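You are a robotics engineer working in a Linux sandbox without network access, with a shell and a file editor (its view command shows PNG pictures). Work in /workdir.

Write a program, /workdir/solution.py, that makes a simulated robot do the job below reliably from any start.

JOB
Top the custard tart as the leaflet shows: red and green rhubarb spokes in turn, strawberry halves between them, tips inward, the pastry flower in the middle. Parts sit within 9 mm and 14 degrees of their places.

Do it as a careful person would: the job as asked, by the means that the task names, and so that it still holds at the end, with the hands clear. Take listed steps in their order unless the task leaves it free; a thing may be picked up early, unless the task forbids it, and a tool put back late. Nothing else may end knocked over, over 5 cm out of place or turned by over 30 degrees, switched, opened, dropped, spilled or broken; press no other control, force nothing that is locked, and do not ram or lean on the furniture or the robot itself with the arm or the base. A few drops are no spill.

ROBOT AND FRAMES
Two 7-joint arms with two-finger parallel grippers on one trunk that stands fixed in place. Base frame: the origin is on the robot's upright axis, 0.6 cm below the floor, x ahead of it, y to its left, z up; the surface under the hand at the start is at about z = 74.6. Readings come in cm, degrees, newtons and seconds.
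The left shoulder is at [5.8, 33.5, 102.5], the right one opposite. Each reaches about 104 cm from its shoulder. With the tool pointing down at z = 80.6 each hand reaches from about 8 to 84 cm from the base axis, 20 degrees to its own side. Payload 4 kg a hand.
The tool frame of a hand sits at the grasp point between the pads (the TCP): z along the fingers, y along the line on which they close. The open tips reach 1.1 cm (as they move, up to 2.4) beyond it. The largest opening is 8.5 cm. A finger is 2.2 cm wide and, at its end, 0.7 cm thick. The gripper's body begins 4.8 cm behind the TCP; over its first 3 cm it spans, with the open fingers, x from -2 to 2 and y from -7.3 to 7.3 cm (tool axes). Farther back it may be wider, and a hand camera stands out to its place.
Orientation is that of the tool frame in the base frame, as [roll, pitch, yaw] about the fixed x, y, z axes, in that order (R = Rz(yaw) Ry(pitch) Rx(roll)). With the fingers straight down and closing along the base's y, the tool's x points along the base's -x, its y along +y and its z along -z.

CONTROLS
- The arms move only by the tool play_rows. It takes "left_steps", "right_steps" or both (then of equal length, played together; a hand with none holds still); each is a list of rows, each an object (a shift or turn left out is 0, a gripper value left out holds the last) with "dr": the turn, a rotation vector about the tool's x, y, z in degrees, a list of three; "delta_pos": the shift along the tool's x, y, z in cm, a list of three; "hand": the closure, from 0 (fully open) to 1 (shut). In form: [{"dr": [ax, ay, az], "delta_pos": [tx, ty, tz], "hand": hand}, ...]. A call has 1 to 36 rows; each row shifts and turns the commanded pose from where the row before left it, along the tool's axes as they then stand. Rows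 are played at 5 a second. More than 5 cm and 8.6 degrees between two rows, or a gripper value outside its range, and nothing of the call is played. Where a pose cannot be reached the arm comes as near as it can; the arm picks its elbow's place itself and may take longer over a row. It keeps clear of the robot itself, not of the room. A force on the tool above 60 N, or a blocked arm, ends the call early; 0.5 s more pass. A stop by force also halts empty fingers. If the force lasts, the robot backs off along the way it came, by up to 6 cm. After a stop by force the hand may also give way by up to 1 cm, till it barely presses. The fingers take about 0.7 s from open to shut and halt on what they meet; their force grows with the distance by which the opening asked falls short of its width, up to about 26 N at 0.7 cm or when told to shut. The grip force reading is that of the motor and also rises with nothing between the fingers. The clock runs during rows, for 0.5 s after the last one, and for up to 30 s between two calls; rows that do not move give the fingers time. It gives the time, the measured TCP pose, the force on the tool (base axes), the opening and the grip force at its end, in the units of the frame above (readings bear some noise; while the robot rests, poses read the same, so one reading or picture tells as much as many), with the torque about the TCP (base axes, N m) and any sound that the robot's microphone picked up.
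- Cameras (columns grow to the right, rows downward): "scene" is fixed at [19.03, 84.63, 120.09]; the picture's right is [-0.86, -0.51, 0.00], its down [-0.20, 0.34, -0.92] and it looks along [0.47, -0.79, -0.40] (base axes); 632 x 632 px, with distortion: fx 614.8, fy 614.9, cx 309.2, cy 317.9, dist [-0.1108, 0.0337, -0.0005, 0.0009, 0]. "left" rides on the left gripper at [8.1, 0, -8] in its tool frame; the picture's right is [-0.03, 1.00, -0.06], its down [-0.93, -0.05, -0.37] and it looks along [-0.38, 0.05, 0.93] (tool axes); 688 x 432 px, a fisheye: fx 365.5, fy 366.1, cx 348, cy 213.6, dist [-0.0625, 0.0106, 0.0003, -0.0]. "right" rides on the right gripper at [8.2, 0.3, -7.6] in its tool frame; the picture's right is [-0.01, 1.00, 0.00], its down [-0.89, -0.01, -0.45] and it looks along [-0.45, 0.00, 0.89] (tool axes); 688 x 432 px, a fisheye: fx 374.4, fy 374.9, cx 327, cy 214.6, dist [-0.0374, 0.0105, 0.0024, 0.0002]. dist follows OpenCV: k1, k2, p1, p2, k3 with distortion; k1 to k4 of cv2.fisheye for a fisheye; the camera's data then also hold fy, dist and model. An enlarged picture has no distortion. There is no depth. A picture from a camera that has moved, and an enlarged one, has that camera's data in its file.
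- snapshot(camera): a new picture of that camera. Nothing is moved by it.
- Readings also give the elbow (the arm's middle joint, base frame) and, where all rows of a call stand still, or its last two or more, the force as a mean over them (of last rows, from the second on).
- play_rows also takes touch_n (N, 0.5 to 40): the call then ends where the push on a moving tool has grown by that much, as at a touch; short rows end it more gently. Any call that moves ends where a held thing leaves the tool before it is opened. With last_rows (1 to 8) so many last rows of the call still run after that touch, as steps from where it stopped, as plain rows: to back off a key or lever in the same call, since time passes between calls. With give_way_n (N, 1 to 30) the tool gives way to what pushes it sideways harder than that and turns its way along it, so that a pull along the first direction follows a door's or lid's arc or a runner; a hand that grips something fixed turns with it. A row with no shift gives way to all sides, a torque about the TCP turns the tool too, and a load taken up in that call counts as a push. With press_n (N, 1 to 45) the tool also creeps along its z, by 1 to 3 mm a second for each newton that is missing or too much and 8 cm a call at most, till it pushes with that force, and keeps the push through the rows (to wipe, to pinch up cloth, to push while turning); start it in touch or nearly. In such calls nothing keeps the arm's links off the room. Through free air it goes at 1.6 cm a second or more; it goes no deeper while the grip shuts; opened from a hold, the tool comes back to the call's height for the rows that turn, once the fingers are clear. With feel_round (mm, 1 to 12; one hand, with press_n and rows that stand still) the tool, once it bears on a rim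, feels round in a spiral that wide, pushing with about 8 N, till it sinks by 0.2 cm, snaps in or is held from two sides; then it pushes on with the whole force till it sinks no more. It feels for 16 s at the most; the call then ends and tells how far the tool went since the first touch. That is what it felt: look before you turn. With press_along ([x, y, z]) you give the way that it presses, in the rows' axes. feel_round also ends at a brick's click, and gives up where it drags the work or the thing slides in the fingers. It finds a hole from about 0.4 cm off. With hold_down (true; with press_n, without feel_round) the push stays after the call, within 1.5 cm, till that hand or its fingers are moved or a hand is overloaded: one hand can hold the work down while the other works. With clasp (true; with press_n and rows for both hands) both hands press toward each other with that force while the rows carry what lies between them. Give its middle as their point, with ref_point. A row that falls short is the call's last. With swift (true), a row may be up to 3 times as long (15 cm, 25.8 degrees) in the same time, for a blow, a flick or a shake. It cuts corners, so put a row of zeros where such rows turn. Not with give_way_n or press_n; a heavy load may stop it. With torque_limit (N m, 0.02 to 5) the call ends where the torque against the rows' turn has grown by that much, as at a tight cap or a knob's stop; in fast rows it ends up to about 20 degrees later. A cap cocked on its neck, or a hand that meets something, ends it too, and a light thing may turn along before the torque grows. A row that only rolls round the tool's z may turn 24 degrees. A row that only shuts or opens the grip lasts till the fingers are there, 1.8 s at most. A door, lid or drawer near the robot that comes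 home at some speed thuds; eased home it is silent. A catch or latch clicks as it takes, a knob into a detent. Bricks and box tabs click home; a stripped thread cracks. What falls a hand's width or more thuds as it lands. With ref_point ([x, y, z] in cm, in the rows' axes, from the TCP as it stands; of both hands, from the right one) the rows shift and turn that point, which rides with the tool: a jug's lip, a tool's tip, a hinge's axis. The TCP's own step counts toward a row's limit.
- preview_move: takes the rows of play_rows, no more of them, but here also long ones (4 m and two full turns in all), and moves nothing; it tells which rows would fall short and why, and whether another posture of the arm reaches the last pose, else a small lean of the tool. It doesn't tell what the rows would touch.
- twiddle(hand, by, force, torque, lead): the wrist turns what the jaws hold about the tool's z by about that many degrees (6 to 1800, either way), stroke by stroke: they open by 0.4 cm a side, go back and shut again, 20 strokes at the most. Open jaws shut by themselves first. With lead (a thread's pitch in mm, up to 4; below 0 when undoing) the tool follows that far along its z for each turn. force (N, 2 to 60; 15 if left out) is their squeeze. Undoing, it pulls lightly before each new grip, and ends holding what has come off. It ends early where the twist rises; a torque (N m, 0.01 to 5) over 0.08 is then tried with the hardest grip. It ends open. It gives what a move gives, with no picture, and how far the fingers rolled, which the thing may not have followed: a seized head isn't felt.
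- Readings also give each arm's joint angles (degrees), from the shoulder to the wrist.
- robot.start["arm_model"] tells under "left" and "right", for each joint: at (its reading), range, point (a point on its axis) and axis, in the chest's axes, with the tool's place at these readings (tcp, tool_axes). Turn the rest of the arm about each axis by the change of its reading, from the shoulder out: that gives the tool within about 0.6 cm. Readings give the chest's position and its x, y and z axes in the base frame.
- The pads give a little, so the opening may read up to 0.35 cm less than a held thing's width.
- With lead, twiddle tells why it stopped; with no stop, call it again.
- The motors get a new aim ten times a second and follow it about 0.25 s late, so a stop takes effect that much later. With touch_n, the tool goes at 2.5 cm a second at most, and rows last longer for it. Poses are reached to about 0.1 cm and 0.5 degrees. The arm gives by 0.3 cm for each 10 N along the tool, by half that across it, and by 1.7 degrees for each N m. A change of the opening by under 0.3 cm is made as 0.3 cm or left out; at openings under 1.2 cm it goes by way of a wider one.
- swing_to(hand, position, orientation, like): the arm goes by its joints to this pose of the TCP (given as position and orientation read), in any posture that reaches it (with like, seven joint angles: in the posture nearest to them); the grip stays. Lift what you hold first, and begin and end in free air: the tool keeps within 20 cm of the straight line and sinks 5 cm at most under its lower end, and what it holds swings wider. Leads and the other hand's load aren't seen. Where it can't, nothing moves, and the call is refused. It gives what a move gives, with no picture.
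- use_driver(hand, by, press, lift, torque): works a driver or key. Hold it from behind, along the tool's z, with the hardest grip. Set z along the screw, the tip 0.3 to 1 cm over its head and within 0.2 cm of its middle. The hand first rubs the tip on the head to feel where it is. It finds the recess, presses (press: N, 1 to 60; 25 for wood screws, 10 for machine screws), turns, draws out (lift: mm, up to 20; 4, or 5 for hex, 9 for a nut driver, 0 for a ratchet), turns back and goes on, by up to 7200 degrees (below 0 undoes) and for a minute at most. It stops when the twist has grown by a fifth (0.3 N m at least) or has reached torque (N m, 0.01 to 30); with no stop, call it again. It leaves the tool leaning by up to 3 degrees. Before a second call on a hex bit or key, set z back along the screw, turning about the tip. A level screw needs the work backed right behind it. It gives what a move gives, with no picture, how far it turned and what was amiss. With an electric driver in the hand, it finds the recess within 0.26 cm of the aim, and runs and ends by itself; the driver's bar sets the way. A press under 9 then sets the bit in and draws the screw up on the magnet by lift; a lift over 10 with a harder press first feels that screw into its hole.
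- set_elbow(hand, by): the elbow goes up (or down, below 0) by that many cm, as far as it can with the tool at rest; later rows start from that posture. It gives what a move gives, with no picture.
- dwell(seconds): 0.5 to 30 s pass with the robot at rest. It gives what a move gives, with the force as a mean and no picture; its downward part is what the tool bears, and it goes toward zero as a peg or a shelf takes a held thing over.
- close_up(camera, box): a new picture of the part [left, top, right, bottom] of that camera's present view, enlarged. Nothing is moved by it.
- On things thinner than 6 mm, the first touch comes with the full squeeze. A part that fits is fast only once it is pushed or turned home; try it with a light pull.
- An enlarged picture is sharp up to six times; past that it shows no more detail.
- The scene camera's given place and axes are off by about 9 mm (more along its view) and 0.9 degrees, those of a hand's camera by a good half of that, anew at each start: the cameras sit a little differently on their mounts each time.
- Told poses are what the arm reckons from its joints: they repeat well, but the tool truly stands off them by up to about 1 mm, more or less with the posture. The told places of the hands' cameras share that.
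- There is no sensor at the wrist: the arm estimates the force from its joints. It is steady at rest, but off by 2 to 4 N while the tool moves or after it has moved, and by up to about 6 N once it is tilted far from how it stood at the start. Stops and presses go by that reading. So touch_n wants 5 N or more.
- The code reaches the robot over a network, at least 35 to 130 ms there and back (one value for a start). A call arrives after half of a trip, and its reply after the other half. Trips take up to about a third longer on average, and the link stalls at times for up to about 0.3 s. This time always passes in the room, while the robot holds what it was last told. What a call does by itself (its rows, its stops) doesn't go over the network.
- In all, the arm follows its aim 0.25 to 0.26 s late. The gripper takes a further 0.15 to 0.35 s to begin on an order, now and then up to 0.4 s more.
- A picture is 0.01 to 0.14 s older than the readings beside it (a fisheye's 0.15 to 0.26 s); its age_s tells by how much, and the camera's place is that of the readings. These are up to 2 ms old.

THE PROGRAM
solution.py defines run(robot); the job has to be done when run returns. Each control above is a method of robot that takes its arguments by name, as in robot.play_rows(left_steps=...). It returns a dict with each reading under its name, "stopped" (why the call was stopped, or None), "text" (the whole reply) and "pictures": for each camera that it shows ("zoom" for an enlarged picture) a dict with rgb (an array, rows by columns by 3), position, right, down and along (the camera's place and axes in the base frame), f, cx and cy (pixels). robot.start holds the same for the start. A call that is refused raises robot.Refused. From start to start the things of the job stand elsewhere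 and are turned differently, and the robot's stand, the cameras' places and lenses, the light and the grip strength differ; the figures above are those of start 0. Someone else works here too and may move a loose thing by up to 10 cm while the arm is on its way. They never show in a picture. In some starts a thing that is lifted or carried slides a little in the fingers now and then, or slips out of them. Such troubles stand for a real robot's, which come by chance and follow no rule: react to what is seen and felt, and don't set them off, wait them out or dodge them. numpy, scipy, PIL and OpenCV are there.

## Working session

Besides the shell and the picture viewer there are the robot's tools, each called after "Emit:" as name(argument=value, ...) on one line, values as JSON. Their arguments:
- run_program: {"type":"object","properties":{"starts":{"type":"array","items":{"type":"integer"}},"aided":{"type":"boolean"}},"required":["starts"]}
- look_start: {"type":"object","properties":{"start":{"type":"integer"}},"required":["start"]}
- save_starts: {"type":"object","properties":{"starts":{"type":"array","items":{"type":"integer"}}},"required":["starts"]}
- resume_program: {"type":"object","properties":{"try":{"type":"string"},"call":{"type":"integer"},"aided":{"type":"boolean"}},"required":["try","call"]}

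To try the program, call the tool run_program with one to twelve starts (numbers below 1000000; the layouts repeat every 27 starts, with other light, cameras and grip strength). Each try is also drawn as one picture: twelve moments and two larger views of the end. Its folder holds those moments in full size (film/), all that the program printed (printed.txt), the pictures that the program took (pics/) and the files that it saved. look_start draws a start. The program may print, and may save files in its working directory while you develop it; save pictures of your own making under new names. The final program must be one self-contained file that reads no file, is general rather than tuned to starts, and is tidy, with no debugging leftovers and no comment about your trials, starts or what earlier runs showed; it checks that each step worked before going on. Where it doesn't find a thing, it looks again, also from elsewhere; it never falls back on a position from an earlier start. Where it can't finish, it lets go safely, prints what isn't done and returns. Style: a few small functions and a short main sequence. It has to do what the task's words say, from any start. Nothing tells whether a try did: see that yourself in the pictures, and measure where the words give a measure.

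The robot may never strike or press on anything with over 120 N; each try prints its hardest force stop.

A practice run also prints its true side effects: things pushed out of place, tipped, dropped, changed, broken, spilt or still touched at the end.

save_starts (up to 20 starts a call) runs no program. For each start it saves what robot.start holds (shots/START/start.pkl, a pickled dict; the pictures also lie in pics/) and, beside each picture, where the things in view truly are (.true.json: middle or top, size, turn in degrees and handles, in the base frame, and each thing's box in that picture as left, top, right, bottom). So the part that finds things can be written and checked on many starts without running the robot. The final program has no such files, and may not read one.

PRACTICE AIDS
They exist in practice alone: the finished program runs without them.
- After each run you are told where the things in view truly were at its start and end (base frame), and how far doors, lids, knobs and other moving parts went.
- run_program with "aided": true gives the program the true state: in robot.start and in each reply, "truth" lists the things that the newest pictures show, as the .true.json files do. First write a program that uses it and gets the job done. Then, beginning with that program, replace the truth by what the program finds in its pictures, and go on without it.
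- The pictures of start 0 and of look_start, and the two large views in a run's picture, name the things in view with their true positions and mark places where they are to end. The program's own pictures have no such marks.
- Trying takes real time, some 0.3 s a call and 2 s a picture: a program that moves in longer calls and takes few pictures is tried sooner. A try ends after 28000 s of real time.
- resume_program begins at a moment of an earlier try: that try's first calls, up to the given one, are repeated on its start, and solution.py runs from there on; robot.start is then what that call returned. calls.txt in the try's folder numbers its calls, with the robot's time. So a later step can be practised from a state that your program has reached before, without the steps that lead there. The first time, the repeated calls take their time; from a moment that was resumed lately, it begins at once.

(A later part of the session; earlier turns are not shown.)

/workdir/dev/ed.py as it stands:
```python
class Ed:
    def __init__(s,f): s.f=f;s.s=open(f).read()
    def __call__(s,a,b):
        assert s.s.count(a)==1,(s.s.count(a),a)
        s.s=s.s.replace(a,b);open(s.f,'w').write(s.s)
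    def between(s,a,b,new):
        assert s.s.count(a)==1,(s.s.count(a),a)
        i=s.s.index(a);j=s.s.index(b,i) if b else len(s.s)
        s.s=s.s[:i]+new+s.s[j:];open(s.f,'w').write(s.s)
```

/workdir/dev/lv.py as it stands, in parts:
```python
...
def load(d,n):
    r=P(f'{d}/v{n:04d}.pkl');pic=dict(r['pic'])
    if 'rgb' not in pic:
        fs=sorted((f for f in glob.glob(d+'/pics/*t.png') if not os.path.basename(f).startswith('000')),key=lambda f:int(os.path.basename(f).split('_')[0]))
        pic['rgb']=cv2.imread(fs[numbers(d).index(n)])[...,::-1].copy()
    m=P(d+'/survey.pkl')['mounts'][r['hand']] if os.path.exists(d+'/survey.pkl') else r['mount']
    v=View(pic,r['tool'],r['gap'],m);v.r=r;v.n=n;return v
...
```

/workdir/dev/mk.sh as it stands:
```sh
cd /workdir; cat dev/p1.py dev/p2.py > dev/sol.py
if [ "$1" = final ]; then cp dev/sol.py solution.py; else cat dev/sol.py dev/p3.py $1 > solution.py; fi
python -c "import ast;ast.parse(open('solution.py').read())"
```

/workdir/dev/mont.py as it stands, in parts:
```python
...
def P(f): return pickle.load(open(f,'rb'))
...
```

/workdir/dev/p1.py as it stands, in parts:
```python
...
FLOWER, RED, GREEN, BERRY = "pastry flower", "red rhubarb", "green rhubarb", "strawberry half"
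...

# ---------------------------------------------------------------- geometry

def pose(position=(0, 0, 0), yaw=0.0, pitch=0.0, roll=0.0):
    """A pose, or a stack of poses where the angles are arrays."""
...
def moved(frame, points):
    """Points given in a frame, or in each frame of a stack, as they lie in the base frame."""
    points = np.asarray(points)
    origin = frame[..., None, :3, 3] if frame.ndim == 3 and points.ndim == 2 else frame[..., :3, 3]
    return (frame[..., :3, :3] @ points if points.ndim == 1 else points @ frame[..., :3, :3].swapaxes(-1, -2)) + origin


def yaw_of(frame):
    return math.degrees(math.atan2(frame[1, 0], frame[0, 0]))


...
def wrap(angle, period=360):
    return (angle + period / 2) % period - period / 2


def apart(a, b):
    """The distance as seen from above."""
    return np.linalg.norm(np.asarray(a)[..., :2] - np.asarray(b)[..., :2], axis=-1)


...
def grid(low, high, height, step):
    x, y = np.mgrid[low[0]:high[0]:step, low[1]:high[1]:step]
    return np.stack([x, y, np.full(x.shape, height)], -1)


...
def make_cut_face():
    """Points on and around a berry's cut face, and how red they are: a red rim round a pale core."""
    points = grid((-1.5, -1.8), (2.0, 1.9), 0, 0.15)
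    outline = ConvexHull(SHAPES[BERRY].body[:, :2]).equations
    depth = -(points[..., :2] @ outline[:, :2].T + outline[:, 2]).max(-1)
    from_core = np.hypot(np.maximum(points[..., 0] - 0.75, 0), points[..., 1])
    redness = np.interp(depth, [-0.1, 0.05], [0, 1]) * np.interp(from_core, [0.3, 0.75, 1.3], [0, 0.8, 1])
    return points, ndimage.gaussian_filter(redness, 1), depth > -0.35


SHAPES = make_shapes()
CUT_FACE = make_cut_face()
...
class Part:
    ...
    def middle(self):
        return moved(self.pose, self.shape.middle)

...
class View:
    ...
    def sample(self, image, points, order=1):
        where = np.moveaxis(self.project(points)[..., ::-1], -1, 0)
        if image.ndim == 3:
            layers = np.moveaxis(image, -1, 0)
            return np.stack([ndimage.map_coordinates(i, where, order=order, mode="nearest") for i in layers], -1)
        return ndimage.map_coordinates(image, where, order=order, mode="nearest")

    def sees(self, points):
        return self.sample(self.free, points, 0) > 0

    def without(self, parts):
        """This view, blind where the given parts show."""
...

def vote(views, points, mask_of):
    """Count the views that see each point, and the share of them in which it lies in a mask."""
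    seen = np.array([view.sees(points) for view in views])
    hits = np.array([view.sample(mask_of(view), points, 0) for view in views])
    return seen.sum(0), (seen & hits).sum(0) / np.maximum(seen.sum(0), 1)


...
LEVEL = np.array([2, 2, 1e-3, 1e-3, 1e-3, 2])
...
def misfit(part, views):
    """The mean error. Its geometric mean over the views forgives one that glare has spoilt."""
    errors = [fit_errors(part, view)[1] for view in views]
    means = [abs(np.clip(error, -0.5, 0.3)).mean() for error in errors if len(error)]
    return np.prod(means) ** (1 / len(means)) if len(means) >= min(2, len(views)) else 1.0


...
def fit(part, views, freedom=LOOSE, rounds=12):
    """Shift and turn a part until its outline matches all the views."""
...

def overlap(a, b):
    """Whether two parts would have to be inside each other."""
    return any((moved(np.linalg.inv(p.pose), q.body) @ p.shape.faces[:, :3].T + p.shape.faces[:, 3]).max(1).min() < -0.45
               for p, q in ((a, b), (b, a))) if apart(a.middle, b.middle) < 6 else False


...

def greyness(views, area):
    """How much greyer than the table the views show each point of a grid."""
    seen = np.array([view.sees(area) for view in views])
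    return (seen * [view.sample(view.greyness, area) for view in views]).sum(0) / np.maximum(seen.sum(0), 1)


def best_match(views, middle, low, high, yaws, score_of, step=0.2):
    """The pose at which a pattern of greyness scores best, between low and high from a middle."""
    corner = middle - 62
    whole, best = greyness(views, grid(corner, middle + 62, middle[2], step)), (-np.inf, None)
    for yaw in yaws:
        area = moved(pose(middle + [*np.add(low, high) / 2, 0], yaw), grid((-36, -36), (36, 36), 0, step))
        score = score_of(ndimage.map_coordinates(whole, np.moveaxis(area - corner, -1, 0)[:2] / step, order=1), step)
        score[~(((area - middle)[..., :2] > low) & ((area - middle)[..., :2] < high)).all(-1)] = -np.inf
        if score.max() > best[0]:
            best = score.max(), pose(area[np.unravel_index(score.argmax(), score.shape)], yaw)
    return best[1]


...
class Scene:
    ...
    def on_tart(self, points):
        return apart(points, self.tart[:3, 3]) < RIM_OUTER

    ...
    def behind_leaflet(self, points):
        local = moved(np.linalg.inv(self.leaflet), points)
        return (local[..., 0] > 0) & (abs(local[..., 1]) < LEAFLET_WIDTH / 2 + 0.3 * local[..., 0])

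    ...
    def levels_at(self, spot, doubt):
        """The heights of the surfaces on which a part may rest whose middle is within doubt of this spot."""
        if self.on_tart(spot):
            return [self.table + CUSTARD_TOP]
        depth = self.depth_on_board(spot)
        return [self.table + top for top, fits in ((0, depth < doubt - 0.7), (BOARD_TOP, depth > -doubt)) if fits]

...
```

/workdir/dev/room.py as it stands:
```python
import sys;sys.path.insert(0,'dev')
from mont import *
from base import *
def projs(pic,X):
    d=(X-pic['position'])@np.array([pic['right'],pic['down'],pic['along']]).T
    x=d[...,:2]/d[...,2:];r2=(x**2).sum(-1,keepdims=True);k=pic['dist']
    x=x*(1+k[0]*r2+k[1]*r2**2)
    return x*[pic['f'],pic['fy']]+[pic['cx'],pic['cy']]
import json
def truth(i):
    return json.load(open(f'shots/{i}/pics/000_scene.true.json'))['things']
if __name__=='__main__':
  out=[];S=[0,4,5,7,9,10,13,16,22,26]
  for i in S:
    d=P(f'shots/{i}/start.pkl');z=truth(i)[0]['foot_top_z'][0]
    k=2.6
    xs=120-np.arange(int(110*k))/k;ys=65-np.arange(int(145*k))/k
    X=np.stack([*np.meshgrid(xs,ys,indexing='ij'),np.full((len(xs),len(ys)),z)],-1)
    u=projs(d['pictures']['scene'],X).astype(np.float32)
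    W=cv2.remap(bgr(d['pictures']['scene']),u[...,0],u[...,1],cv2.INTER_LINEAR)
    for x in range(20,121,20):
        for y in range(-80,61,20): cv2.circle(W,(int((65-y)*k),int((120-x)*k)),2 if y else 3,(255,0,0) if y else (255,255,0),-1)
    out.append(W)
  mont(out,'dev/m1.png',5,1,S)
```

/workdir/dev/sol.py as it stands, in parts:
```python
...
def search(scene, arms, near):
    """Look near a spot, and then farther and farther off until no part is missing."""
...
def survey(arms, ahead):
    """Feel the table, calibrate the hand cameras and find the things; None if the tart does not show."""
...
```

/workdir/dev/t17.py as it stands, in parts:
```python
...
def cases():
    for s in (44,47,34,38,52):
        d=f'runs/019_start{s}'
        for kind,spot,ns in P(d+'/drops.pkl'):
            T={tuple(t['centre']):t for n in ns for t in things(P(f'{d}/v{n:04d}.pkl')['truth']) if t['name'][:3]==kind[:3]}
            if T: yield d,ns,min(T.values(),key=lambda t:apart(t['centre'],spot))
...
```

```bash
cd /workdir; cat dev/lv.py dev/t17.py dev/t18.py dev/t8.py dev/t14.py; ls runs | tr '\n' ' '
```

```text
import sys;sys.path.insert(0,'dev')
import glob,time,json,os,pickle
from mont import mont,P,bgr
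from sol import *
np.set_printoptions(precision=2,suppress=True,linewidth=200)
def numbers(d): return sorted(int(f[-8:-4]) for f in glob.glob(d+'/v*.pkl'))
def load(d,n):
    r=P(f'{d}/v{n:04d}.pkl');pic=dict(r['pic'])
    if 'rgb' not in pic:
        fs=sorted((f for f in glob.glob(d+'/pics/*t.png') if not os.path.basename(f).startswith('000')),key=lambda f:int(os.path.basename(f).split('_')[0]))
        pic['rgb']=cv2.imread(fs[numbers(d).index(n)])[...,::-1].copy()
    m=P(d+'/survey.pkl')['mounts'][r['hand']] if os.path.exists(d+'/survey.pkl') else r['mount']
    v=View(pic,r['tool'],r['gap'],m);v.r=r;v.n=n;return v
def things(T):
    if isinstance(T, dict): T = T.get('things') or sum((v if isinstance(v, list) else v.get('things', []) for v in T.values()), [])
    return T
def draw(v,parts,s=1,at=None,size=5,out=260):
    im=cv2.resize(bgr(v.picture),None,fx=s,fy=s,interpolation=cv2.INTER_CUBIC)
    for m,c in((v.edges['red'],(255,255,255)),(v.edges['green'],(255,0,255)),(v.free.astype(np.float32)-.5,(0,255,255))):
        cs,_=cv2.findContours((cv2.resize(m,None,fx=s,fy=s)<0).astype(np.uint8),cv2.RETR_LIST,cv2.CHAIN_APPROX_NONE);cv2.drawContours(im,cs,-1,c,1)
    for p,c in zip(parts,[(255,200,0),(0,0,0)]*20 if len(parts)==2 else [(255,200,0)]*40):
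        for u in v.project(outline_errors(p,v)[0]): cv2.circle(im,tuple(int(x) for x in (u+.5)*s),1 if s>1 else 0,c,-1)
    if at is not None:
        u=(v.project(np.array(at,float))+.5)*s;w=size*v.picture['f']/np.linalg.norm(at-v.eye)*s;k=out/2/w
        im=cv2.warpAffine(im,np.array([[k,0,out/2-k*u[0]],[0,k,out/2-k*u[1]]]),(out,out))
    return im
KIND={'red':RED,'gre':GREEN,'str':BERRY,'pas':FLOWER}
def true_parts(T):
    out=[]
    for t in things(T):
        k=KIND.get(t['name'][:3])
        if k:
            p=Part(k,pose(t['centre'],t['yaw'])@pose(-SHAPES[k].middle));p.tilt=t['tilt'];p.size=t['size'];out.append(p)
    return out
def groups(d,upto=1e9):
    import re
    N=numbers(d);G=[(N[4:8],1),(N[12:16],-1)]
    for l in open(d+'/log.txt'):
        m=re.match(r'\[\d+s #(\d+)\] locate \(array\(\[(.*?)\]',l)
        if m and N[15]<int(m[1])<upto: i=N.index(int(m[1]));G.append((N[i-3:i+1],np.array(eval(m[2]))))
    return G
import sys;sys.path.insert(0,'dev')
from lv import *
from t14 import crop
def cases():
    for s in (44,47,34,38,52):
        d=f'runs/019_start{s}'
        for kind,spot,ns in P(d+'/drops.pkl'):
            T={tuple(t['centre']):t for n in ns for t in things(P(f'{d}/v{n:04d}.pkl')['truth']) if t['name'][:3]==kind[:3]}
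            if T: yield d,ns,min(T.values(),key=lambda t:apart(t['centre'],spot))
if __name__=='__main__':
    ims=[]
    for d,ns,t in cases():
        if t['name'][0]=='s' and t['tilt']>150:
            print(d[-2:],t['centre'],t['yaw'],t['size'],end=';');V=[load(d,n) for n in ns]
            ims+=[crop(v,t['centre'],3,150) for v in V]
    mont(ims[:48],'dev/o.png',8)
import sys;sys.path.insert(0,'dev')
from lv import *
from t17 import cases
A=[];B=[]
for d,ns,t in cases():
    if t['name'][0]=='s' and t['tilt']>150:
        V=[load(d,n) for n in ns];sh=SHAPES[BERRY]
        p=Part(BERRY,pose(t['centre'],t['yaw'],12,180)@pose(-sh.middle));t0=time.time();q=fit(p,V);t0=time.time()-t0
        print(d[-2:],q.middle-t['centre'],'y%.0f T%.0f tip %.2f'%(wrap(yaw_of(q.pose)-t['yaw']),tilt_of(q.pose),q.pose[2,0]),'low %.2f'%(q.body[:,2].min()-P(d+'/survey.pkl')['table']),'%.3f>%.3f'%(misfit(p,V),misfit(q,V)),[round(misfit(q,[v]),2).item() if misfit(q,[v])<1 else '-' for v in V],'%.1fs'%t0)
        g=moved(q.pose,grid((-2.1,-2.1),(2.1,2.1),0,.03))
        for v in V:
            if v.sees(g).all():
                r=v.sample(v.redness,g);lo,hi=np.median(r[20:80,65:75]),np.percentile(r[30:110,30:110],90);A.append(np.clip((r-lo)/(hi-lo),0,1.1));B.append(v.sample(v.picture['rgb'].astype(float),g))
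a=np.mean(A,0);z=lambda x,s:cv2.resize(np.clip(x*230,0,255).astype(np.uint8),None,fx=s,fy=s,interpolation=0)[...,None].repeat(3,2)
sm=ndimage.gaussian_filter(a[20::5,10:135:5],1)
mont([cv2.resize(np.mean(B,0)[...,::-1].astype(np.uint8),None,fx=2,fy=2),z(a,2),z(sm/sm.max(),11),z(CUT_FACE[1]*.9+.1*CUT_FACE[2],11)],'dev/o.png',4);np.save('dev/face.npy',sm/sm.max())
import sys;sys.path.insert(0,'dev')
from lv import *
from room import truth
from multiprocessing import Pool
M=P('dev/mounts.pkl')
def load6(f,mount):
    p=P(f);T=np.eye(4);T[:3,3],T[:3,:3]=p['tool'];return View(p,T,p['gap'],mount)
def judge(S,V,T,spot,reach,known=()):
    o=[];E=[];extra=[]
    for p in S.parts:
        t=min(T,key=lambda t:apart(p.middle,t.middle));e=p.middle-t.middle;W=[v.without([q for q in S.parts if q is not p]) for v in V]
        if apart(e,[0,0])>1.5: extra.append(p.kind[0]+('' if tilt_of(p.pose)<5 else '!'));continue
        if t.kind==BERRY and min(t.size[:2])<2.7: continue
        ye=wrap(yaw_of(p.pose)-yaw_of(t.pose),p.shape.symmetry)
        if t.tilt>4 or tilt_of(p.pose)>5 or t.kind!=p.kind or abs(ye)>8 or abs(e).max()>.3:
            ex=S.explanations(p.shape.colour,[p.middle],W)
            o.append(f"{t.kind[0]}{p.kind[0]} T{t.tilt}/{tilt_of(p.pose):.0f} y{ye:.0f} e{abs(e).max():.1f} d{S.depth_on_board(p.middle):.1f} "+'/'.join('%.0f'%(1000*misfit(q,W)) for _,q in ex))
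    miss=[t.kind[0] for t in T if apart(t.middle,spot)<reach-2 and min([apart(t.middle,p.middle) for p in S.parts]+[9])>1.5 and not(t.kind==BERRY and min(t.size[:2])<2.7)]
    return f"{len(S.parts)}+{''.join(extra)}"+(f" MISS{miss}" if miss else '')+(f' {o}' if o else '')
def job(d):
    i=int(d.split('start')[1]);out=[]
    if '006' in d:
        T0=truth(i);z=T0[0]['foot_top_z'][0];A=[load6(f'{d}/{h}{k}.pkl',M[i,h]) for h in('left','right') for k in range(5)];G=[(A[:4],1,T0),(A[5:9],-1,T0)]
    else:
        z=P(d+'/survey.pkl')['table'];A=[load(d,n) for n in numbers(d)[:16]];G=[]
        for ns,sp in groups(d,650 if '008' not in d else int([l for l in open(d+'/log.txt') if 'True 2.8' in l][0].split('#')[1].split(']')[0])):
            V=[load(d,n) for n in ns];T={tuple(t['centre']):t for v in V for t in things(v.r['truth'])};G.append((V,sp,list(T.values())))
    S=Scene(z);S.locate_tart(A if '006' in d else A[:4]+A[8:12]);S.locate_fixtures(A)
    for V,sp,T in G:
        reach=26 if np.isscalar(sp) else 22
        if np.isscalar(sp): sp=S.tart[:2,3]+[0,26*sp]
        S.parts=[];S.locate_parts(V,sp,reach);S.locate_parts(V,sp,reach);out.append(judge(S,V,true_parts(T),sp,reach))
    return f"{i} {' '.join(str((b-S.tart)[:2,3].round(1))+str(round(yaw_of(b))) for b in [S.leaflet]+S.boards)} "+' | '.join(out)
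if __name__=='__main__':
    for r in Pool(2).imap(job,sorted(sum((glob.glob(f'runs/{a}*') for a in sys.argv[1:]),[]))): print(r.replace("'",''),flush=True)
import sys;sys.path.insert(0,'dev')
from lv import *
def crop(v,at,size=4,out=220):
    im=bgr(v.picture);at=np.array(at,float)
    u=(v.project(at));w=size*v.picture['f']/np.linalg.norm(at-v.eye);k=out/2/w
    return cv2.warpAffine(im,np.array([[k,0,out/2-k*u[0]],[0,k,out/2-k*u[1]]]),(out,out),flags=cv2.INTER_CUBIC)
if __name__=='__main__':
    ims=[]
    for d,n,at in (('018_start31',1457,(76.95,-6.6,74.2)),('018_start31',624,(58.95,-10.1,74.2)),('018_start31',1710,(69.5,9.2,76.1)),('018_start30',1494,(47.3,7.3,73.7)),('018_start30',581,(62.2,5.9,75.8)),('018_start31',709,(85.6,-25.6,74.2))):
        d='runs/'+d;N=numbers(d);i=N.index(n);V=[load(d,k) for k in N[i-3:i+1]]
        ims+=[crop(v,at) for v in V]+[draw(v,[],4,np.array(at),4,220) for v in V[:2]]
    mont(ims,'dev/o.png',6)
003_start0 004_start0 005_start0 006_start1 006_start10 006_start13 006_start2 006_start22 006_start23 006_start24 006_start26 006_start3 006_start4 006_start7 006_start9 007_start0 008_start0 008_start13 008_start2 008_start22 008_start26 008_start4 009_start10 009_start2 009_start22 009_start23 009_start24 009_start26 009_start3 009_start4 010_start22 011_start22 012_start22 013_start24 014_start3 015_start3 016_start3 017_start3 018_start29 018_start30 018_start31 018_start50 018_start51 018_start53 019_start27 019_start34 019_start38 019_start44 019_start47 019_start52 020_start52 021_start52 022_start52 023_start52 024_start52 025_start52 026_start52 027_start52 028_start52 029_start52 030_start52 031_start52 032_start52 033_start52 034_start34 035_start52 036_start52 037_start34 038_start38 039_start38 
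```

```bash
cd /workdir; grep -h "NOTE" runs/018*/log.txt runs/019*/log.txt runs/009*/log.txt | sed 's/^\[[^]]*\] //; s/[0-9.-]\+/N/g' | sort | uniq -c | sort -rn | cut -c1-260 | head -20; grep -c "left the tool" runs/0{08,09,18,19}*/log.txt
```

```text
    107 NOTE play_rows stopped in row N (left hand): the force on the tool changed by as much as was asked
     61 NOTE play_rows stopped in row N (right hand): the held thing left the tool
     25 NOTE play_rows stopped in row N (right hand): the force on the tool changed by as much as was asked
     22 NOTE play_rows stopped in row N (left hand): the held thing left the tool
      7 NOTE swing_to stopped (right hand): the held thing left the tool
      3 NOTE play_rows ['right hand out of reach, approached as far as the arm can: row N (row N: joint N at its end (N is at the shoulder); short by N cm and N degrees)']
      3 NOTE play_rows ['left hand out of reach, approached as far as the arm can: row N (row N: joint N at its end (N is at the shoulder); short by N cm and N degrees)']
      2 NOTE close_up ['N times; it has an f, cx and cy of its own']
runs/008_start0/log.txt:5
runs/008_start13/log.txt:6
runs/008_start2/log.txt:11
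runs/008_start22/log.txt:12
runs/008_start26/log.txt:14
runs/008_start4/log.txt:8
runs/009_start10/log.txt:7
runs/009_start2/log.txt:6
runs/009_start22/log.txt:15
runs/009_start23/log.txt:4
runs/009_start24/log.txt:10
runs/009_start26/log.txt:5
runs/009_start3/log.txt:8
runs/009_start4/log.txt:9
runs/018_start29/log.txt:0
runs/018_start30/log.txt:1
runs/018_start31/log.txt:3
runs/018_start50/log.txt:0
runs/018_start51/log.txt:5
runs/018_start53/log.txt:1
runs/019_start27/log.txt:1
runs/019_start34/log.txt:3
runs/019_start38/log.txt:3
runs/019_start44/log.txt:1
runs/019_start47/log.txt:0
runs/019_start52/log.txt:8
```

```bash
cd /workdir; for f in runs/0{09,18,19}*/log.txt; do grep -B6 "left the tool" $f | grep -E "MOVE|RELAY|squeeze|left the tool" | cut -c1-110 | sed "s|^|${f:5:11} |" | head -12; done | head -70
```

```text
009_start10 [276s #113] MOVE left red c0.1 w1.8 part [72.18 33.18 74.77] y88 t0 pick [72.18 33.18 77.35] y-92 t0 drop [68.
009_start10 [310s #127] NOTE play_rows stopped in row 3 (left hand): the held thing left the tool
009_start10 [316s #131] NOTE play_rows stopped in row 3 (left hand): the held thing left the tool
009_start10 [1517s #711] MOVE right str c2.6 w2.8 part [ 69.94 -13.61  74.77] y-49 t0 pick [ 69.34 -12.92  77.42] y-49 t7 
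009_start10 [1547s #727]  squeeze True 2.8 gap 2.57 F 1.7 2.64>2.69/0.1 2.56>2.59/0.7 2.48>2.57/1.7
009_start10 [1548s #728] NOTE play_rows stopped in row 3 (right hand): the held thing left the tool
009_start10 [1581s #745] MOVE right str c2.6 w2.8 part [ 63.14 -15.65  74.77] y-99 t0 pick [ 63.28 -14.75  77.42] y-99 t7 
009_start10 [1622s #761]  squeeze True 2.8 gap 2.52 F 2.0 2.64>2.64/0.7 2.56>2.57/1.2 2.48>2.52/2.0
009_start10 [1622s #762] NOTE play_rows stopped in row 3 (right hand): the held thing left the tool
009_start10 [1652s #779] MOVE right str c2.6 w2.8 part [ 62.9  -15.61  74.77] y-100 t0 pick [ 63.06 -14.71  77.42] y80 t7 
009_start10 [1688s #797] NOTE play_rows stopped in row 3 (right hand): the held thing left the tool
009_start10 [1736s #825] MOVE right str c2.6 w2.8 part [ 69.82 -13.64  74.77] y-51 t0 pick [ 69.24 -12.93  77.42] y129 t7 
009_start2/ [148s #63] MOVE right pas c0.0 w4.6 part [ 72.7  -26.92  74.14] y-7 t0 pick [ 72.7  -26.92  76.46] y151 t0 dro
009_start2/ [202s #79] NOTE play_rows stopped in row 3 (right hand): the held thing left the tool
009_start2/ [205s #81] NOTE play_rows stopped in row 3 (right hand): the held thing left the tool
009_start2/ [208s #83]  squeeze True 4.6 gap 4.08 F 1.6 4.28>4.35/0.4 4.20>4.28/0.0 4.12>4.08/1.6
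009_start2/ [210s #84] NOTE play_rows stopped in row 7 (right hand): the held thing left the tool
009_start2/ [616s #293]  squeeze True 5.8 gap 5.72 F 1.8 5.80>5.83/0.5 5.72>5.76/1.1 5.64>5.72/1.8
009_start2/ [632s #302] MOVE right gre c0.0 w1.8 part [46.53  2.72 73.34] y-90 t0 pick [46.53  2.72 75.92] y90 t0 drop [70
009_start2/ [661s #318] NOTE play_rows stopped in row 3 (right hand): the held thing left the tool
009_start2/ [667s #322] NOTE play_rows stopped in row 3 (right hand): the held thing left the tool
009_start2/ [768s #372] MOVE right str c2.8 w2.8 part [ 58.65 -27.09  74.14] y147 t0 pick [ 58.76 -27.17  76.91] y-33 t21 
009_start2/ [798s #388] NOTE play_rows stopped in row 3 (right hand): the held thing left the tool
009_start22 [259s #110] MOVE left red c0.0 w1.8 part [61.95 30.45 75.66] y94 t0 pick [61.95 30.45 78.24] y-86 t0 drop [56.
009_start22 [279s #122] NOTE play_rows stopped in row 3 (left hand): the held thing left the tool
009_start22 [282s #124] NOTE play_rows stopped in row 3 (left hand): the held thing left the tool
009_start22 [302s #137] RELAY left red c8.5 w5.8 part [50.03 31.24 75.19] y114 t20 pick [49.73 31.34 77.44] y24 t9 drop [4
009_start22 [327s #147] NOTE play_rows stopped in row 3 (left hand): the held thing left the tool
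009_start22 [330s #149] NOTE play_rows stopped in row 3 (left hand): the held thing left the tool
009_start22 [648s #317] MOVE right str c2.8 w2.8 part [ 56.25 -14.25  75.66] y-60 t0 pick [ 56.18 -14.13  78.43] y120 t21 
009_start22 [686s #335] NOTE play_rows stopped in row 3 (right hand): the held thing left the tool
009_start22 [698s #343] NOTE play_rows stopped in row 3 (right hand): the held thing left the tool
009_start22 [730s #361] MOVE right str c2.8 w2.8 part [ 56.14 -13.85  75.66] y143 t0 pick [ 56.25 -13.93  78.43] y-37 t21 
009_start22 [768s #383] NOTE play_rows stopped in row 3 (right hand): the held thing left the tool
009_start22 [774s #387] NOTE play_rows stopped in row 3 (right hand): the held thing left the tool
009_start23 [750s #359] MOVE right str c2.4 w2.8 part [ 52.66 -23.69  74.25] y95 t0 pick [ 52.69 -24.07  76.9 ] y-85 t7 dr
009_start23 [780s #373] NOTE play_rows stopped in row 3 (right hand): the held thing left the tool
009_start23 [954s #473] MOVE right str c3.0 w2.8 part [ 62.3  -26.35  74.25] y-80 t0 pick [ 62.23 -25.97  76.9 ] y100 t7 d
009_start23 [982s #489] NOTE play_rows stopped in row 3 (right hand): the held thing left the tool
009_start23 [1664s #824]  squeeze True 2.8 gap 2.49 F 1.7 2.56>2.55/0.1 2.48>2.49/0.7 2.40>2.49/1.7
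009_start23 [1682s #833] MOVE left str c4.7 w2.8 part [40.8   0.81 73.45] y91 t0 pick [40.8   0.37 76.22] y91 t21 drop [64
009_start23 [1721s #851] NOTE play_rows stopped in row 3 (left hand): the held thing left the tool
009_start23 [4852s #2361] MOVE left red c0.7 w1.8 part [60.34 -5.15 75.45] y87 t0 pick [60.34 -5.15 78.03] y-93 t0 drop [6
009_start23 [4883s #2373]  squeeze True 1.8 gap 1.59 F 22.8 1.80>1.77/0.3 1.72>1.77/0.0 1.64>1.59/22.8
009_start23 [4884s #2374] NOTE play_rows stopped in row 1 (left hand): the held thing left the tool
009_start24 [142s #62] MOVE right pas c0.1 w4.6 part [ 68.22 -22.83  75.68] y19 t0 pick [ 68.16 -22.76  78.11] y132 t7 dro
009_start24 [193s #78] NOTE play_rows stopped in row 3 (right hand): the held thing left the tool
009_start24 [196s #80] NOTE play_rows stopped in row 3 (right hand): the held thing left the tool
009_start24 [199s #82] NOTE play_rows stopped in row 3 (right hand): the held thing left the tool
009_start24 [202s #84] NOTE play_rows stopped in row 3 (right hand): the held thing left the tool
009_start24 [205s #86] NOTE play_rows stopped in row 3 (right hand): the held thing left the tool
009_start24 [530s #261] MOVE left gre c0.0 w1.8 part [59.14 41.48 75.68] y59 t0 pick [59.14 41.48 78.26] y-121 t0 drop [71
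009_start24 [550s #273] NOTE play_rows stopped in row 3 (left hand): the held thing left the tool
009_start24 [719s #355] MOVE right str c2.5 w2.8 part [ 50.31 -12.15  75.68] y78 t0 pick [ 50.2  -12.64  78.21] y78 t0 dro
009_start24 [752s #371] NOTE play_rows stopped in row 3 (right hand): the held thing left the tool
009_start24 [954s #472] MOVE right str c4.1 w2.8 part [ 72.37 -10.31  75.68] y39 t0 pick [ 71.75 -10.82  78.21] y39 t0 dro
009_start24 [981s #486] NOTE play_rows stopped in row 3 (right hand): the held thing left the tool
009_start26 [633s #291] MOVE right str c2.2 w2.8 part [ 56.9  -18.62  74.34] y160 t0 pick [ 57.26 -18.75  76.99] y160 t7 d
009_start26 [674s #309] NOTE play_rows stopped in row 3 (right hand): the held thing left the tool
009_start26 [943s #454] MOVE right str c3.3 w2.8 part [ 73.42 -16.95  74.34] y177 t0 pick [ 73.56 -16.96  77.11] y-3 t21 d
009_start26 [972s #470] NOTE play_rows stopped in row 3 (right hand): the held thing left the tool
009_start26 [1633s #835] RELAY right str c15.0 w2.8 part [ 82.73 -26.21  73.62] y-48 t13 pick [ 82.05 -25.64  76.05] y133 
009_start26 [1670s #849] NOTE play_rows stopped in row 3 (right hand): the held thing left the tool
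009_start26 [1685s #859] NOTE play_rows stopped in row 3 (right hand): the held thing left the tool
009_start26 [1770s #906] RELAY right str c15.9 w3.2 part [ 82.31 -26.17  73.63] y97 t34 pick [ 82.27 -25.99  75.56] y7 t14
009_start26 [1817s #930] NOTE play_rows stopped in row 3 (right hand): the held thing left the tool
009_start3/ [720s #349] MOVE right str c3.1 w2.8 part [ 78.03 -21.94  73.81] y-101 t0 pick [ 78.06 -21.81  76.58] y79 t21 
009_start3/ [752s #363] NOTE play_rows stopped in row 3 (right hand): the held thing left the tool
009_start3/ [766s #373] NOTE play_rows stopped in row 3 (right hand): the held thing left the tool
009_start3/ [897s #445] MOVE left str c3.5 w2.8 part [ 56.66 -17.55  73.81] y90 t0 pick [ 56.66 -17.69  76.58] y-90 t21 dr
```

```bash
cd /workdir; for f in runs/0{18,19}*/log.txt; do awk -v f=${f:5:11} '/MOVE|RELAY/{m=$3" "$5" "$6" "$7; n++} /squeeze/{s=$7" "$9; t=$1} /left the tool/{print f, "move",n, m, "grip",s, t, $1,$4,$7,$8}' $f; done
```

```text
018_start30 move 13 MOVE str c2.8 w2.8 grip 2.53 6.9 [829s [834s swing_to hand): the
018_start31 move 9 MOVE gre c0.0 w1.8 grip 1.33 12.5 [614s [616s play_rows row 7
018_start31 move 16 MOVE str c3.2 w2.8 grip 2.52 9.4 [1040s [1077s swing_to hand): the
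018_start31 move 32 MOVE str c14.1 w2.8 grip 2.44 9.0 [2454s [2458s swing_to hand): the
018_start51 move 13 MOVE str c3.7 w2.8 grip 2.51 7.0 [886s [887s play_rows row 6
018_start51 move 26 RELAY str c13.7 w2.8 grip 2.36 6.0 [1983s [2005s play_rows row 13
018_start51 move 39 RELAY str c22.2 w3.2 grip 2.28 2.3 [3329s [3330s play_rows row 3
018_start51 move 41 RELAY str c18.6 w3.2 grip 2.81 3.2 [3463s [3464s play_rows row 3
018_start51 move 42 RELAY str c17.8 w3.2 grip 2.74 3.1 [3543s [3544s play_rows row 3
018_start53 move 1 MOVE pas c0.0 w4.6 grip   [193s play_rows row 1
019_start27 move 1 MOVE pas c0.0 w4.6 grip 4.25 1.9 [195s [217s swing_to hand): the
019_start34 move 1 MOVE pas c0.1 w4.6 grip 4.28 2.0 [202s [206s swing_to hand): the
019_start34 move 12 MOVE str c2.0 w2.8 grip 2.6 4.9 [786s [794s swing_to hand): the
019_start34 move 18 NO    grip 1.68 7.7 [1297s [1386s play_rows row 1
019_start38 move 10 MOVE str c2.3 w2.8 grip 2.17 29.5 [652s [653s play_rows row 3
019_start38 move 13 MOVE str c2.3 w2.8 grip 2.48 6.3 [760s [852s play_rows row 1
019_start38 move 14 MOVE str c2.3 w2.8 grip 2.24 31.4 [940s [940s play_rows row 1
019_start44 move 14 MOVE str c1.6 w2.8 grip 2.35 21.9 [1065s [1066s play_rows row 1
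019_start52 move 1 MOVE pas c0.0 w4.6 grip   [198s play_rows row 1
019_start52 move 11 MOVE str c2.3 w2.8 grip 2.48 14.5 [745s [746s play_rows row 3
019_start52 move 12 MOVE str c2.3 w2.8 grip 1.85 22.2 [796s [796s play_rows row 2
019_start52 move 13 MOVE str c2.3 w2.8 grip 1.99 21.3 [841s [842s play_rows row 1
019_start52 move 14 MOVE str c2.3 w2.8 grip 1.99 26.9 [879s [880s play_rows row 3
019_start52 move 15 MOVE str c2.9 w2.8 grip 2.35 3.2 [915s [916s play_rows row 3
019_start52 move 16 MOVE str c3.6 w2.8 grip 1.76 22.5 [954s [955s play_rows row 2
019_start52 move 17 MOVE str c4.7 w2.8 grip 1.81 5.0 [1015s [1016s play_rows row 3
```

```bash
cd /workdir; cat > dev/t19.py <<'E'
import re,sys,glob,numpy as np
for f in sorted(sum((glob.glob(f'runs/{a}*/log.txt') for a in sys.argv[1:]),[])):
    st=0;o=[]
    for l in open(f):
        if 'MOVE' in l or 'RELAY' in l: st=0;rel='RELAY' in l
        if 'squeeze' in l: st=1
        if st and ' lower' in l: st=2;t='' if 'None' in l else 'T'
        m=re.search(r'(confirm|LOST) 1 (\w+) shift \[(.*?)\] y(\S+)',l)
        if m and st==2:
            d=np.hypot(*map(float,m[3].split()));st=0
            o.append(('r' if rel else '')+t+(f"{m[2][0]}{d:.1f}/{m[4]}{'L' if m[1]=='LOST' else ''}" if d>.35 or abs(int(m[4]))>6 or m[1]=='LOST' else '.'))
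    print(f[5:16],*o)
E
python dev/t19.py 018 019
```

```text
018_start29 . . . r. . rr0.1/-0L . . . . r. . . . . . . . . r. .
018_start30 . . . . r. . . . . . . . . s0.8/-5 rs1.2/29L . . . r. .
018_start31 . . . . r. . . . . . . . . . . . s0.1/7
018_start50 . . . . . . . . r. . . . . . . . . rs0.1/12 .
018_start51 . . . . . . . . . . s0.2/-6L . . s0.2/8 . r. .
018_start53 . . . . r. . . . . . . . . T. . T. . r. s0.2/-8
019_start27
019_start34 . . . . . . . . . T.
019_start38 . . . . . . . . . T.
019_start44 p3.7/-30L . . . . . . . .
019_start47 . . . . . . . . .
019_start52 . . . . . . . . .
```

```bash
cd /workdir; export OMP_NUM_THREADS=1; python - <<'E'
import sys;sys.path.insert(0,'dev')
from ed import Ed
e=Ed('dev/p1.py')
e("points = grid((-1.5, -1.8), (2.0, 1.9), 0, 0.15)","points = grid((-1.5, -1.8), (2.0, 1.9), 0.2, 0.15)")
e('''def greyness(views, area):
    """How much greyer than the table the views show each point of a grid."""
    seen = np.array([view.sees(area) for view in views])
    return (seen * [view.sample(view.greyness, area) for view in views]).sum(0) / np.maximum(seen.sum(0), 1)


''','')
e('''    whole, best = greyness(views, grid(corner, middle + 62, middle[2], step)), (-np.inf, None)
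''','''    _, whole = vote(views, grid(corner, middle + 62, middle[2], step), lambda view: view.greyness)
    best = -np.inf, None
''')
e.between('def vote(','# ------','''def vote(views, points, image_of):
    """Count the views that see each point, and average what an image of theirs shows there."""
    seen = np.array([view.sees(points) for view in views])
    values = np.array([view.sample(image_of(view).astype(np.float32), points) for view in views])
    return seen.sum(0), (seen * values).sum(0) / np.maximum(seen.sum(0), 1)


''')
e('''def overlap(a, b):''','''def cut_faces(views, area, step):
    """The spots of a grid at which an upturned berry may lie, each with its yaw."""
    points, pattern, _ = CUT_FACE
    redness = vote(views, area, lambda view: view.redness)[1].astype(np.float32)
    cells, yaws, scores = round(1.9 / step), range(0, 360, 20), []
    window = grid((-cells, -cells), (cells + 1, cells + 1), 0, 1) * step
    for yaw in yaws:
        where = (moved(pose(yaw=-yaw), window) - points[0, 0]) / apart(points[1, 0], points[0, 0])
        turned = ndimage.map_coordinates(pattern, np.moveaxis(where, -1, 0)[:2], np.float32, order=1)
        scores.append(np.pad(cv2.matchTemplate(redness, turned, cv2.TM_CCOEFF_NORMED), cells))
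    best, turn = np.max(scores, 0), np.argmax(scores, 0)
    peaks = (best > LIKE) & (best == ndimage.maximum_filter(best, cells))
    return zip(area[peaks], np.take(yaws, turn[peaks]), best[peaks])
LIKE=.5


def overlap(a, b):''')
E
sh dev/mk.sh; cat > dev/t20.py <<'E'
import sys;sys.path.insert(0,'dev')
from lv import *
from t17 import cases
from multiprocessing import Pool
def scene_at(d,v):
    sc=v.r['scene'];return Scene(sc['table'],sc['tart'],sc['leaflet'],P(d+'/survey.pkl')['boards'],[Part(k,q) for k,q in sc['parts']])
def job(c):
    d,ns,t=c;V=[load(d,n) for n in ns];S=scene_at(d,V[0]);spot=np.array(t['centre'][:2])
    area=grid(spot-22,spot+22,S.table+1.5,.2);area[S.on_tart(area),2]=S.table+3.1
    o=[];t0=time.time()
    W=[v.without(S.parts) for v in V]
    for at,yaw,sc in cut_faces(V,area,.2):
        if apart(at,spot)>22 or S.behind_leaflet(at) or any(apart(p.middle,at)<1.5 for p in S.parts): continue
        q=min((fit(Part(BERRY,pose([*at[:2],z],yaw)@SHAPES[BERRY].rests[-1]),W,LEVEL) for z in S.levels_at(at,.5)),key=lambda q:misfit(q,W))
        e=apart(q.middle,spot);m=misfit(q,W)
        if e<1.5: o.append(f"*{sc:.2f}/{m:.3f} e{e:.2f} y{wrap(yaw_of(q.pose)-t['yaw']):.0f}*")
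        elif m<.17: o.append(f"{sc:.2f}/{m:.3f}")
        else: o.append('.')
    return f"{d[-2:]} {t['name'][:3]} T{t['tilt']} z{t['centre'][2]-S.table:.1f} {min(t['size'][:2])} "+' '.join(x for x in o if x!='.')+f" n{len(o)} {time.time()-t0:.0f}s"
if __name__=='__main__':
    for r in Pool(2).imap(job,[c for c in cases() if c[2]['name'][0]=='s']): print(r,flush=True)
E
python dev/t20.py
```

```text
44 str T0 z1.6 2.8  n24 1s
44 str T165 z2.7 2.8 *0.76/1.000 e0.29 y4* n19 0s
44 str T1 z2.8 2.8 0.76/0.090 n11 0s
44 str T0 z2.8 2.8 *0.64/0.202 e0.10 y106* 0.73/0.109 n22 1s
44 str T1 z0.8 2.8 *0.51/0.237 e0.24 y109* n9 0s
44 str T168 z0.7 2.8 *0.89/0.075 e0.18 y1* n14 0s
44 str T168 z1.5 2.8 0.89/0.087 *0.89/0.075 e0.22 y-0* n11 0s
47 str T168 z2.7 2.8 *0.84/0.107 e0.16 y-3* n4 0s
47 str T168 z2.7 2.8 *0.72/0.065 e0.22 y0* 0.82/0.100 n13 0s
47 str T168 z2.7 2.8 *0.75/0.071 e0.11 y0* 0.73/0.069 0.82/0.099 n6 0s
47 str T168 z2.7 2.8 *0.81/0.065 e0.18 y1* 0.75/0.063 0.82/0.101 n36 1s
47 str T0 z0.8 2.8 *0.54/0.233 e0.28 y-117* n5 0s
47 str T168 z0.7 2.8 *0.89/0.066 e0.17 y1* 0.65/0.090 n12 0s
47 str T0 z1.6 2.8 *0.58/0.242 e0.23 y6* 0.65/0.082 n13 0s
34 str T168 z2.7 2.8 *0.79/0.090 e0.17 y-3* n4 0s
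34 str T168 z2.7 2.8 *0.80/0.077 e0.14 y0* 0.78/0.094 n7 0s
34 str T168 z2.7 2.8 *0.80/0.063 e0.18 y-0* 0.80/0.078 0.80/0.109 n11 0s
34 str T163 z2.7 2.8 0.68/0.064 *0.80/0.091 e0.26 y0* 0.80/0.074 0.79/0.083 n10 0s
34 str T0 z0.8 2.8 *0.59/0.212 e0.40 y-111* 0.65/0.057 0.80/0.098 n7 0s
34 str T0 z0.8 2.8 *0.61/0.204 e0.39 y111* 0.73/0.085 n12 0s
34 str T0 z0.8 2.8 *0.60/0.207 e0.56 y111* 0.59/0.155 0.71/0.077 n25 1s
38 str T168 z2.7 2.8 *0.85/0.080 e0.11 y-3* n3 0s
38 str T25 z3.4 2.8 0.82/0.089 n7 0s
38 str T25 z3.4 2.8 0.85/0.075 n4 0s
52 str T56 z3.5 2.8 *0.51/0.233 e0.30 y97* n6 0s
```

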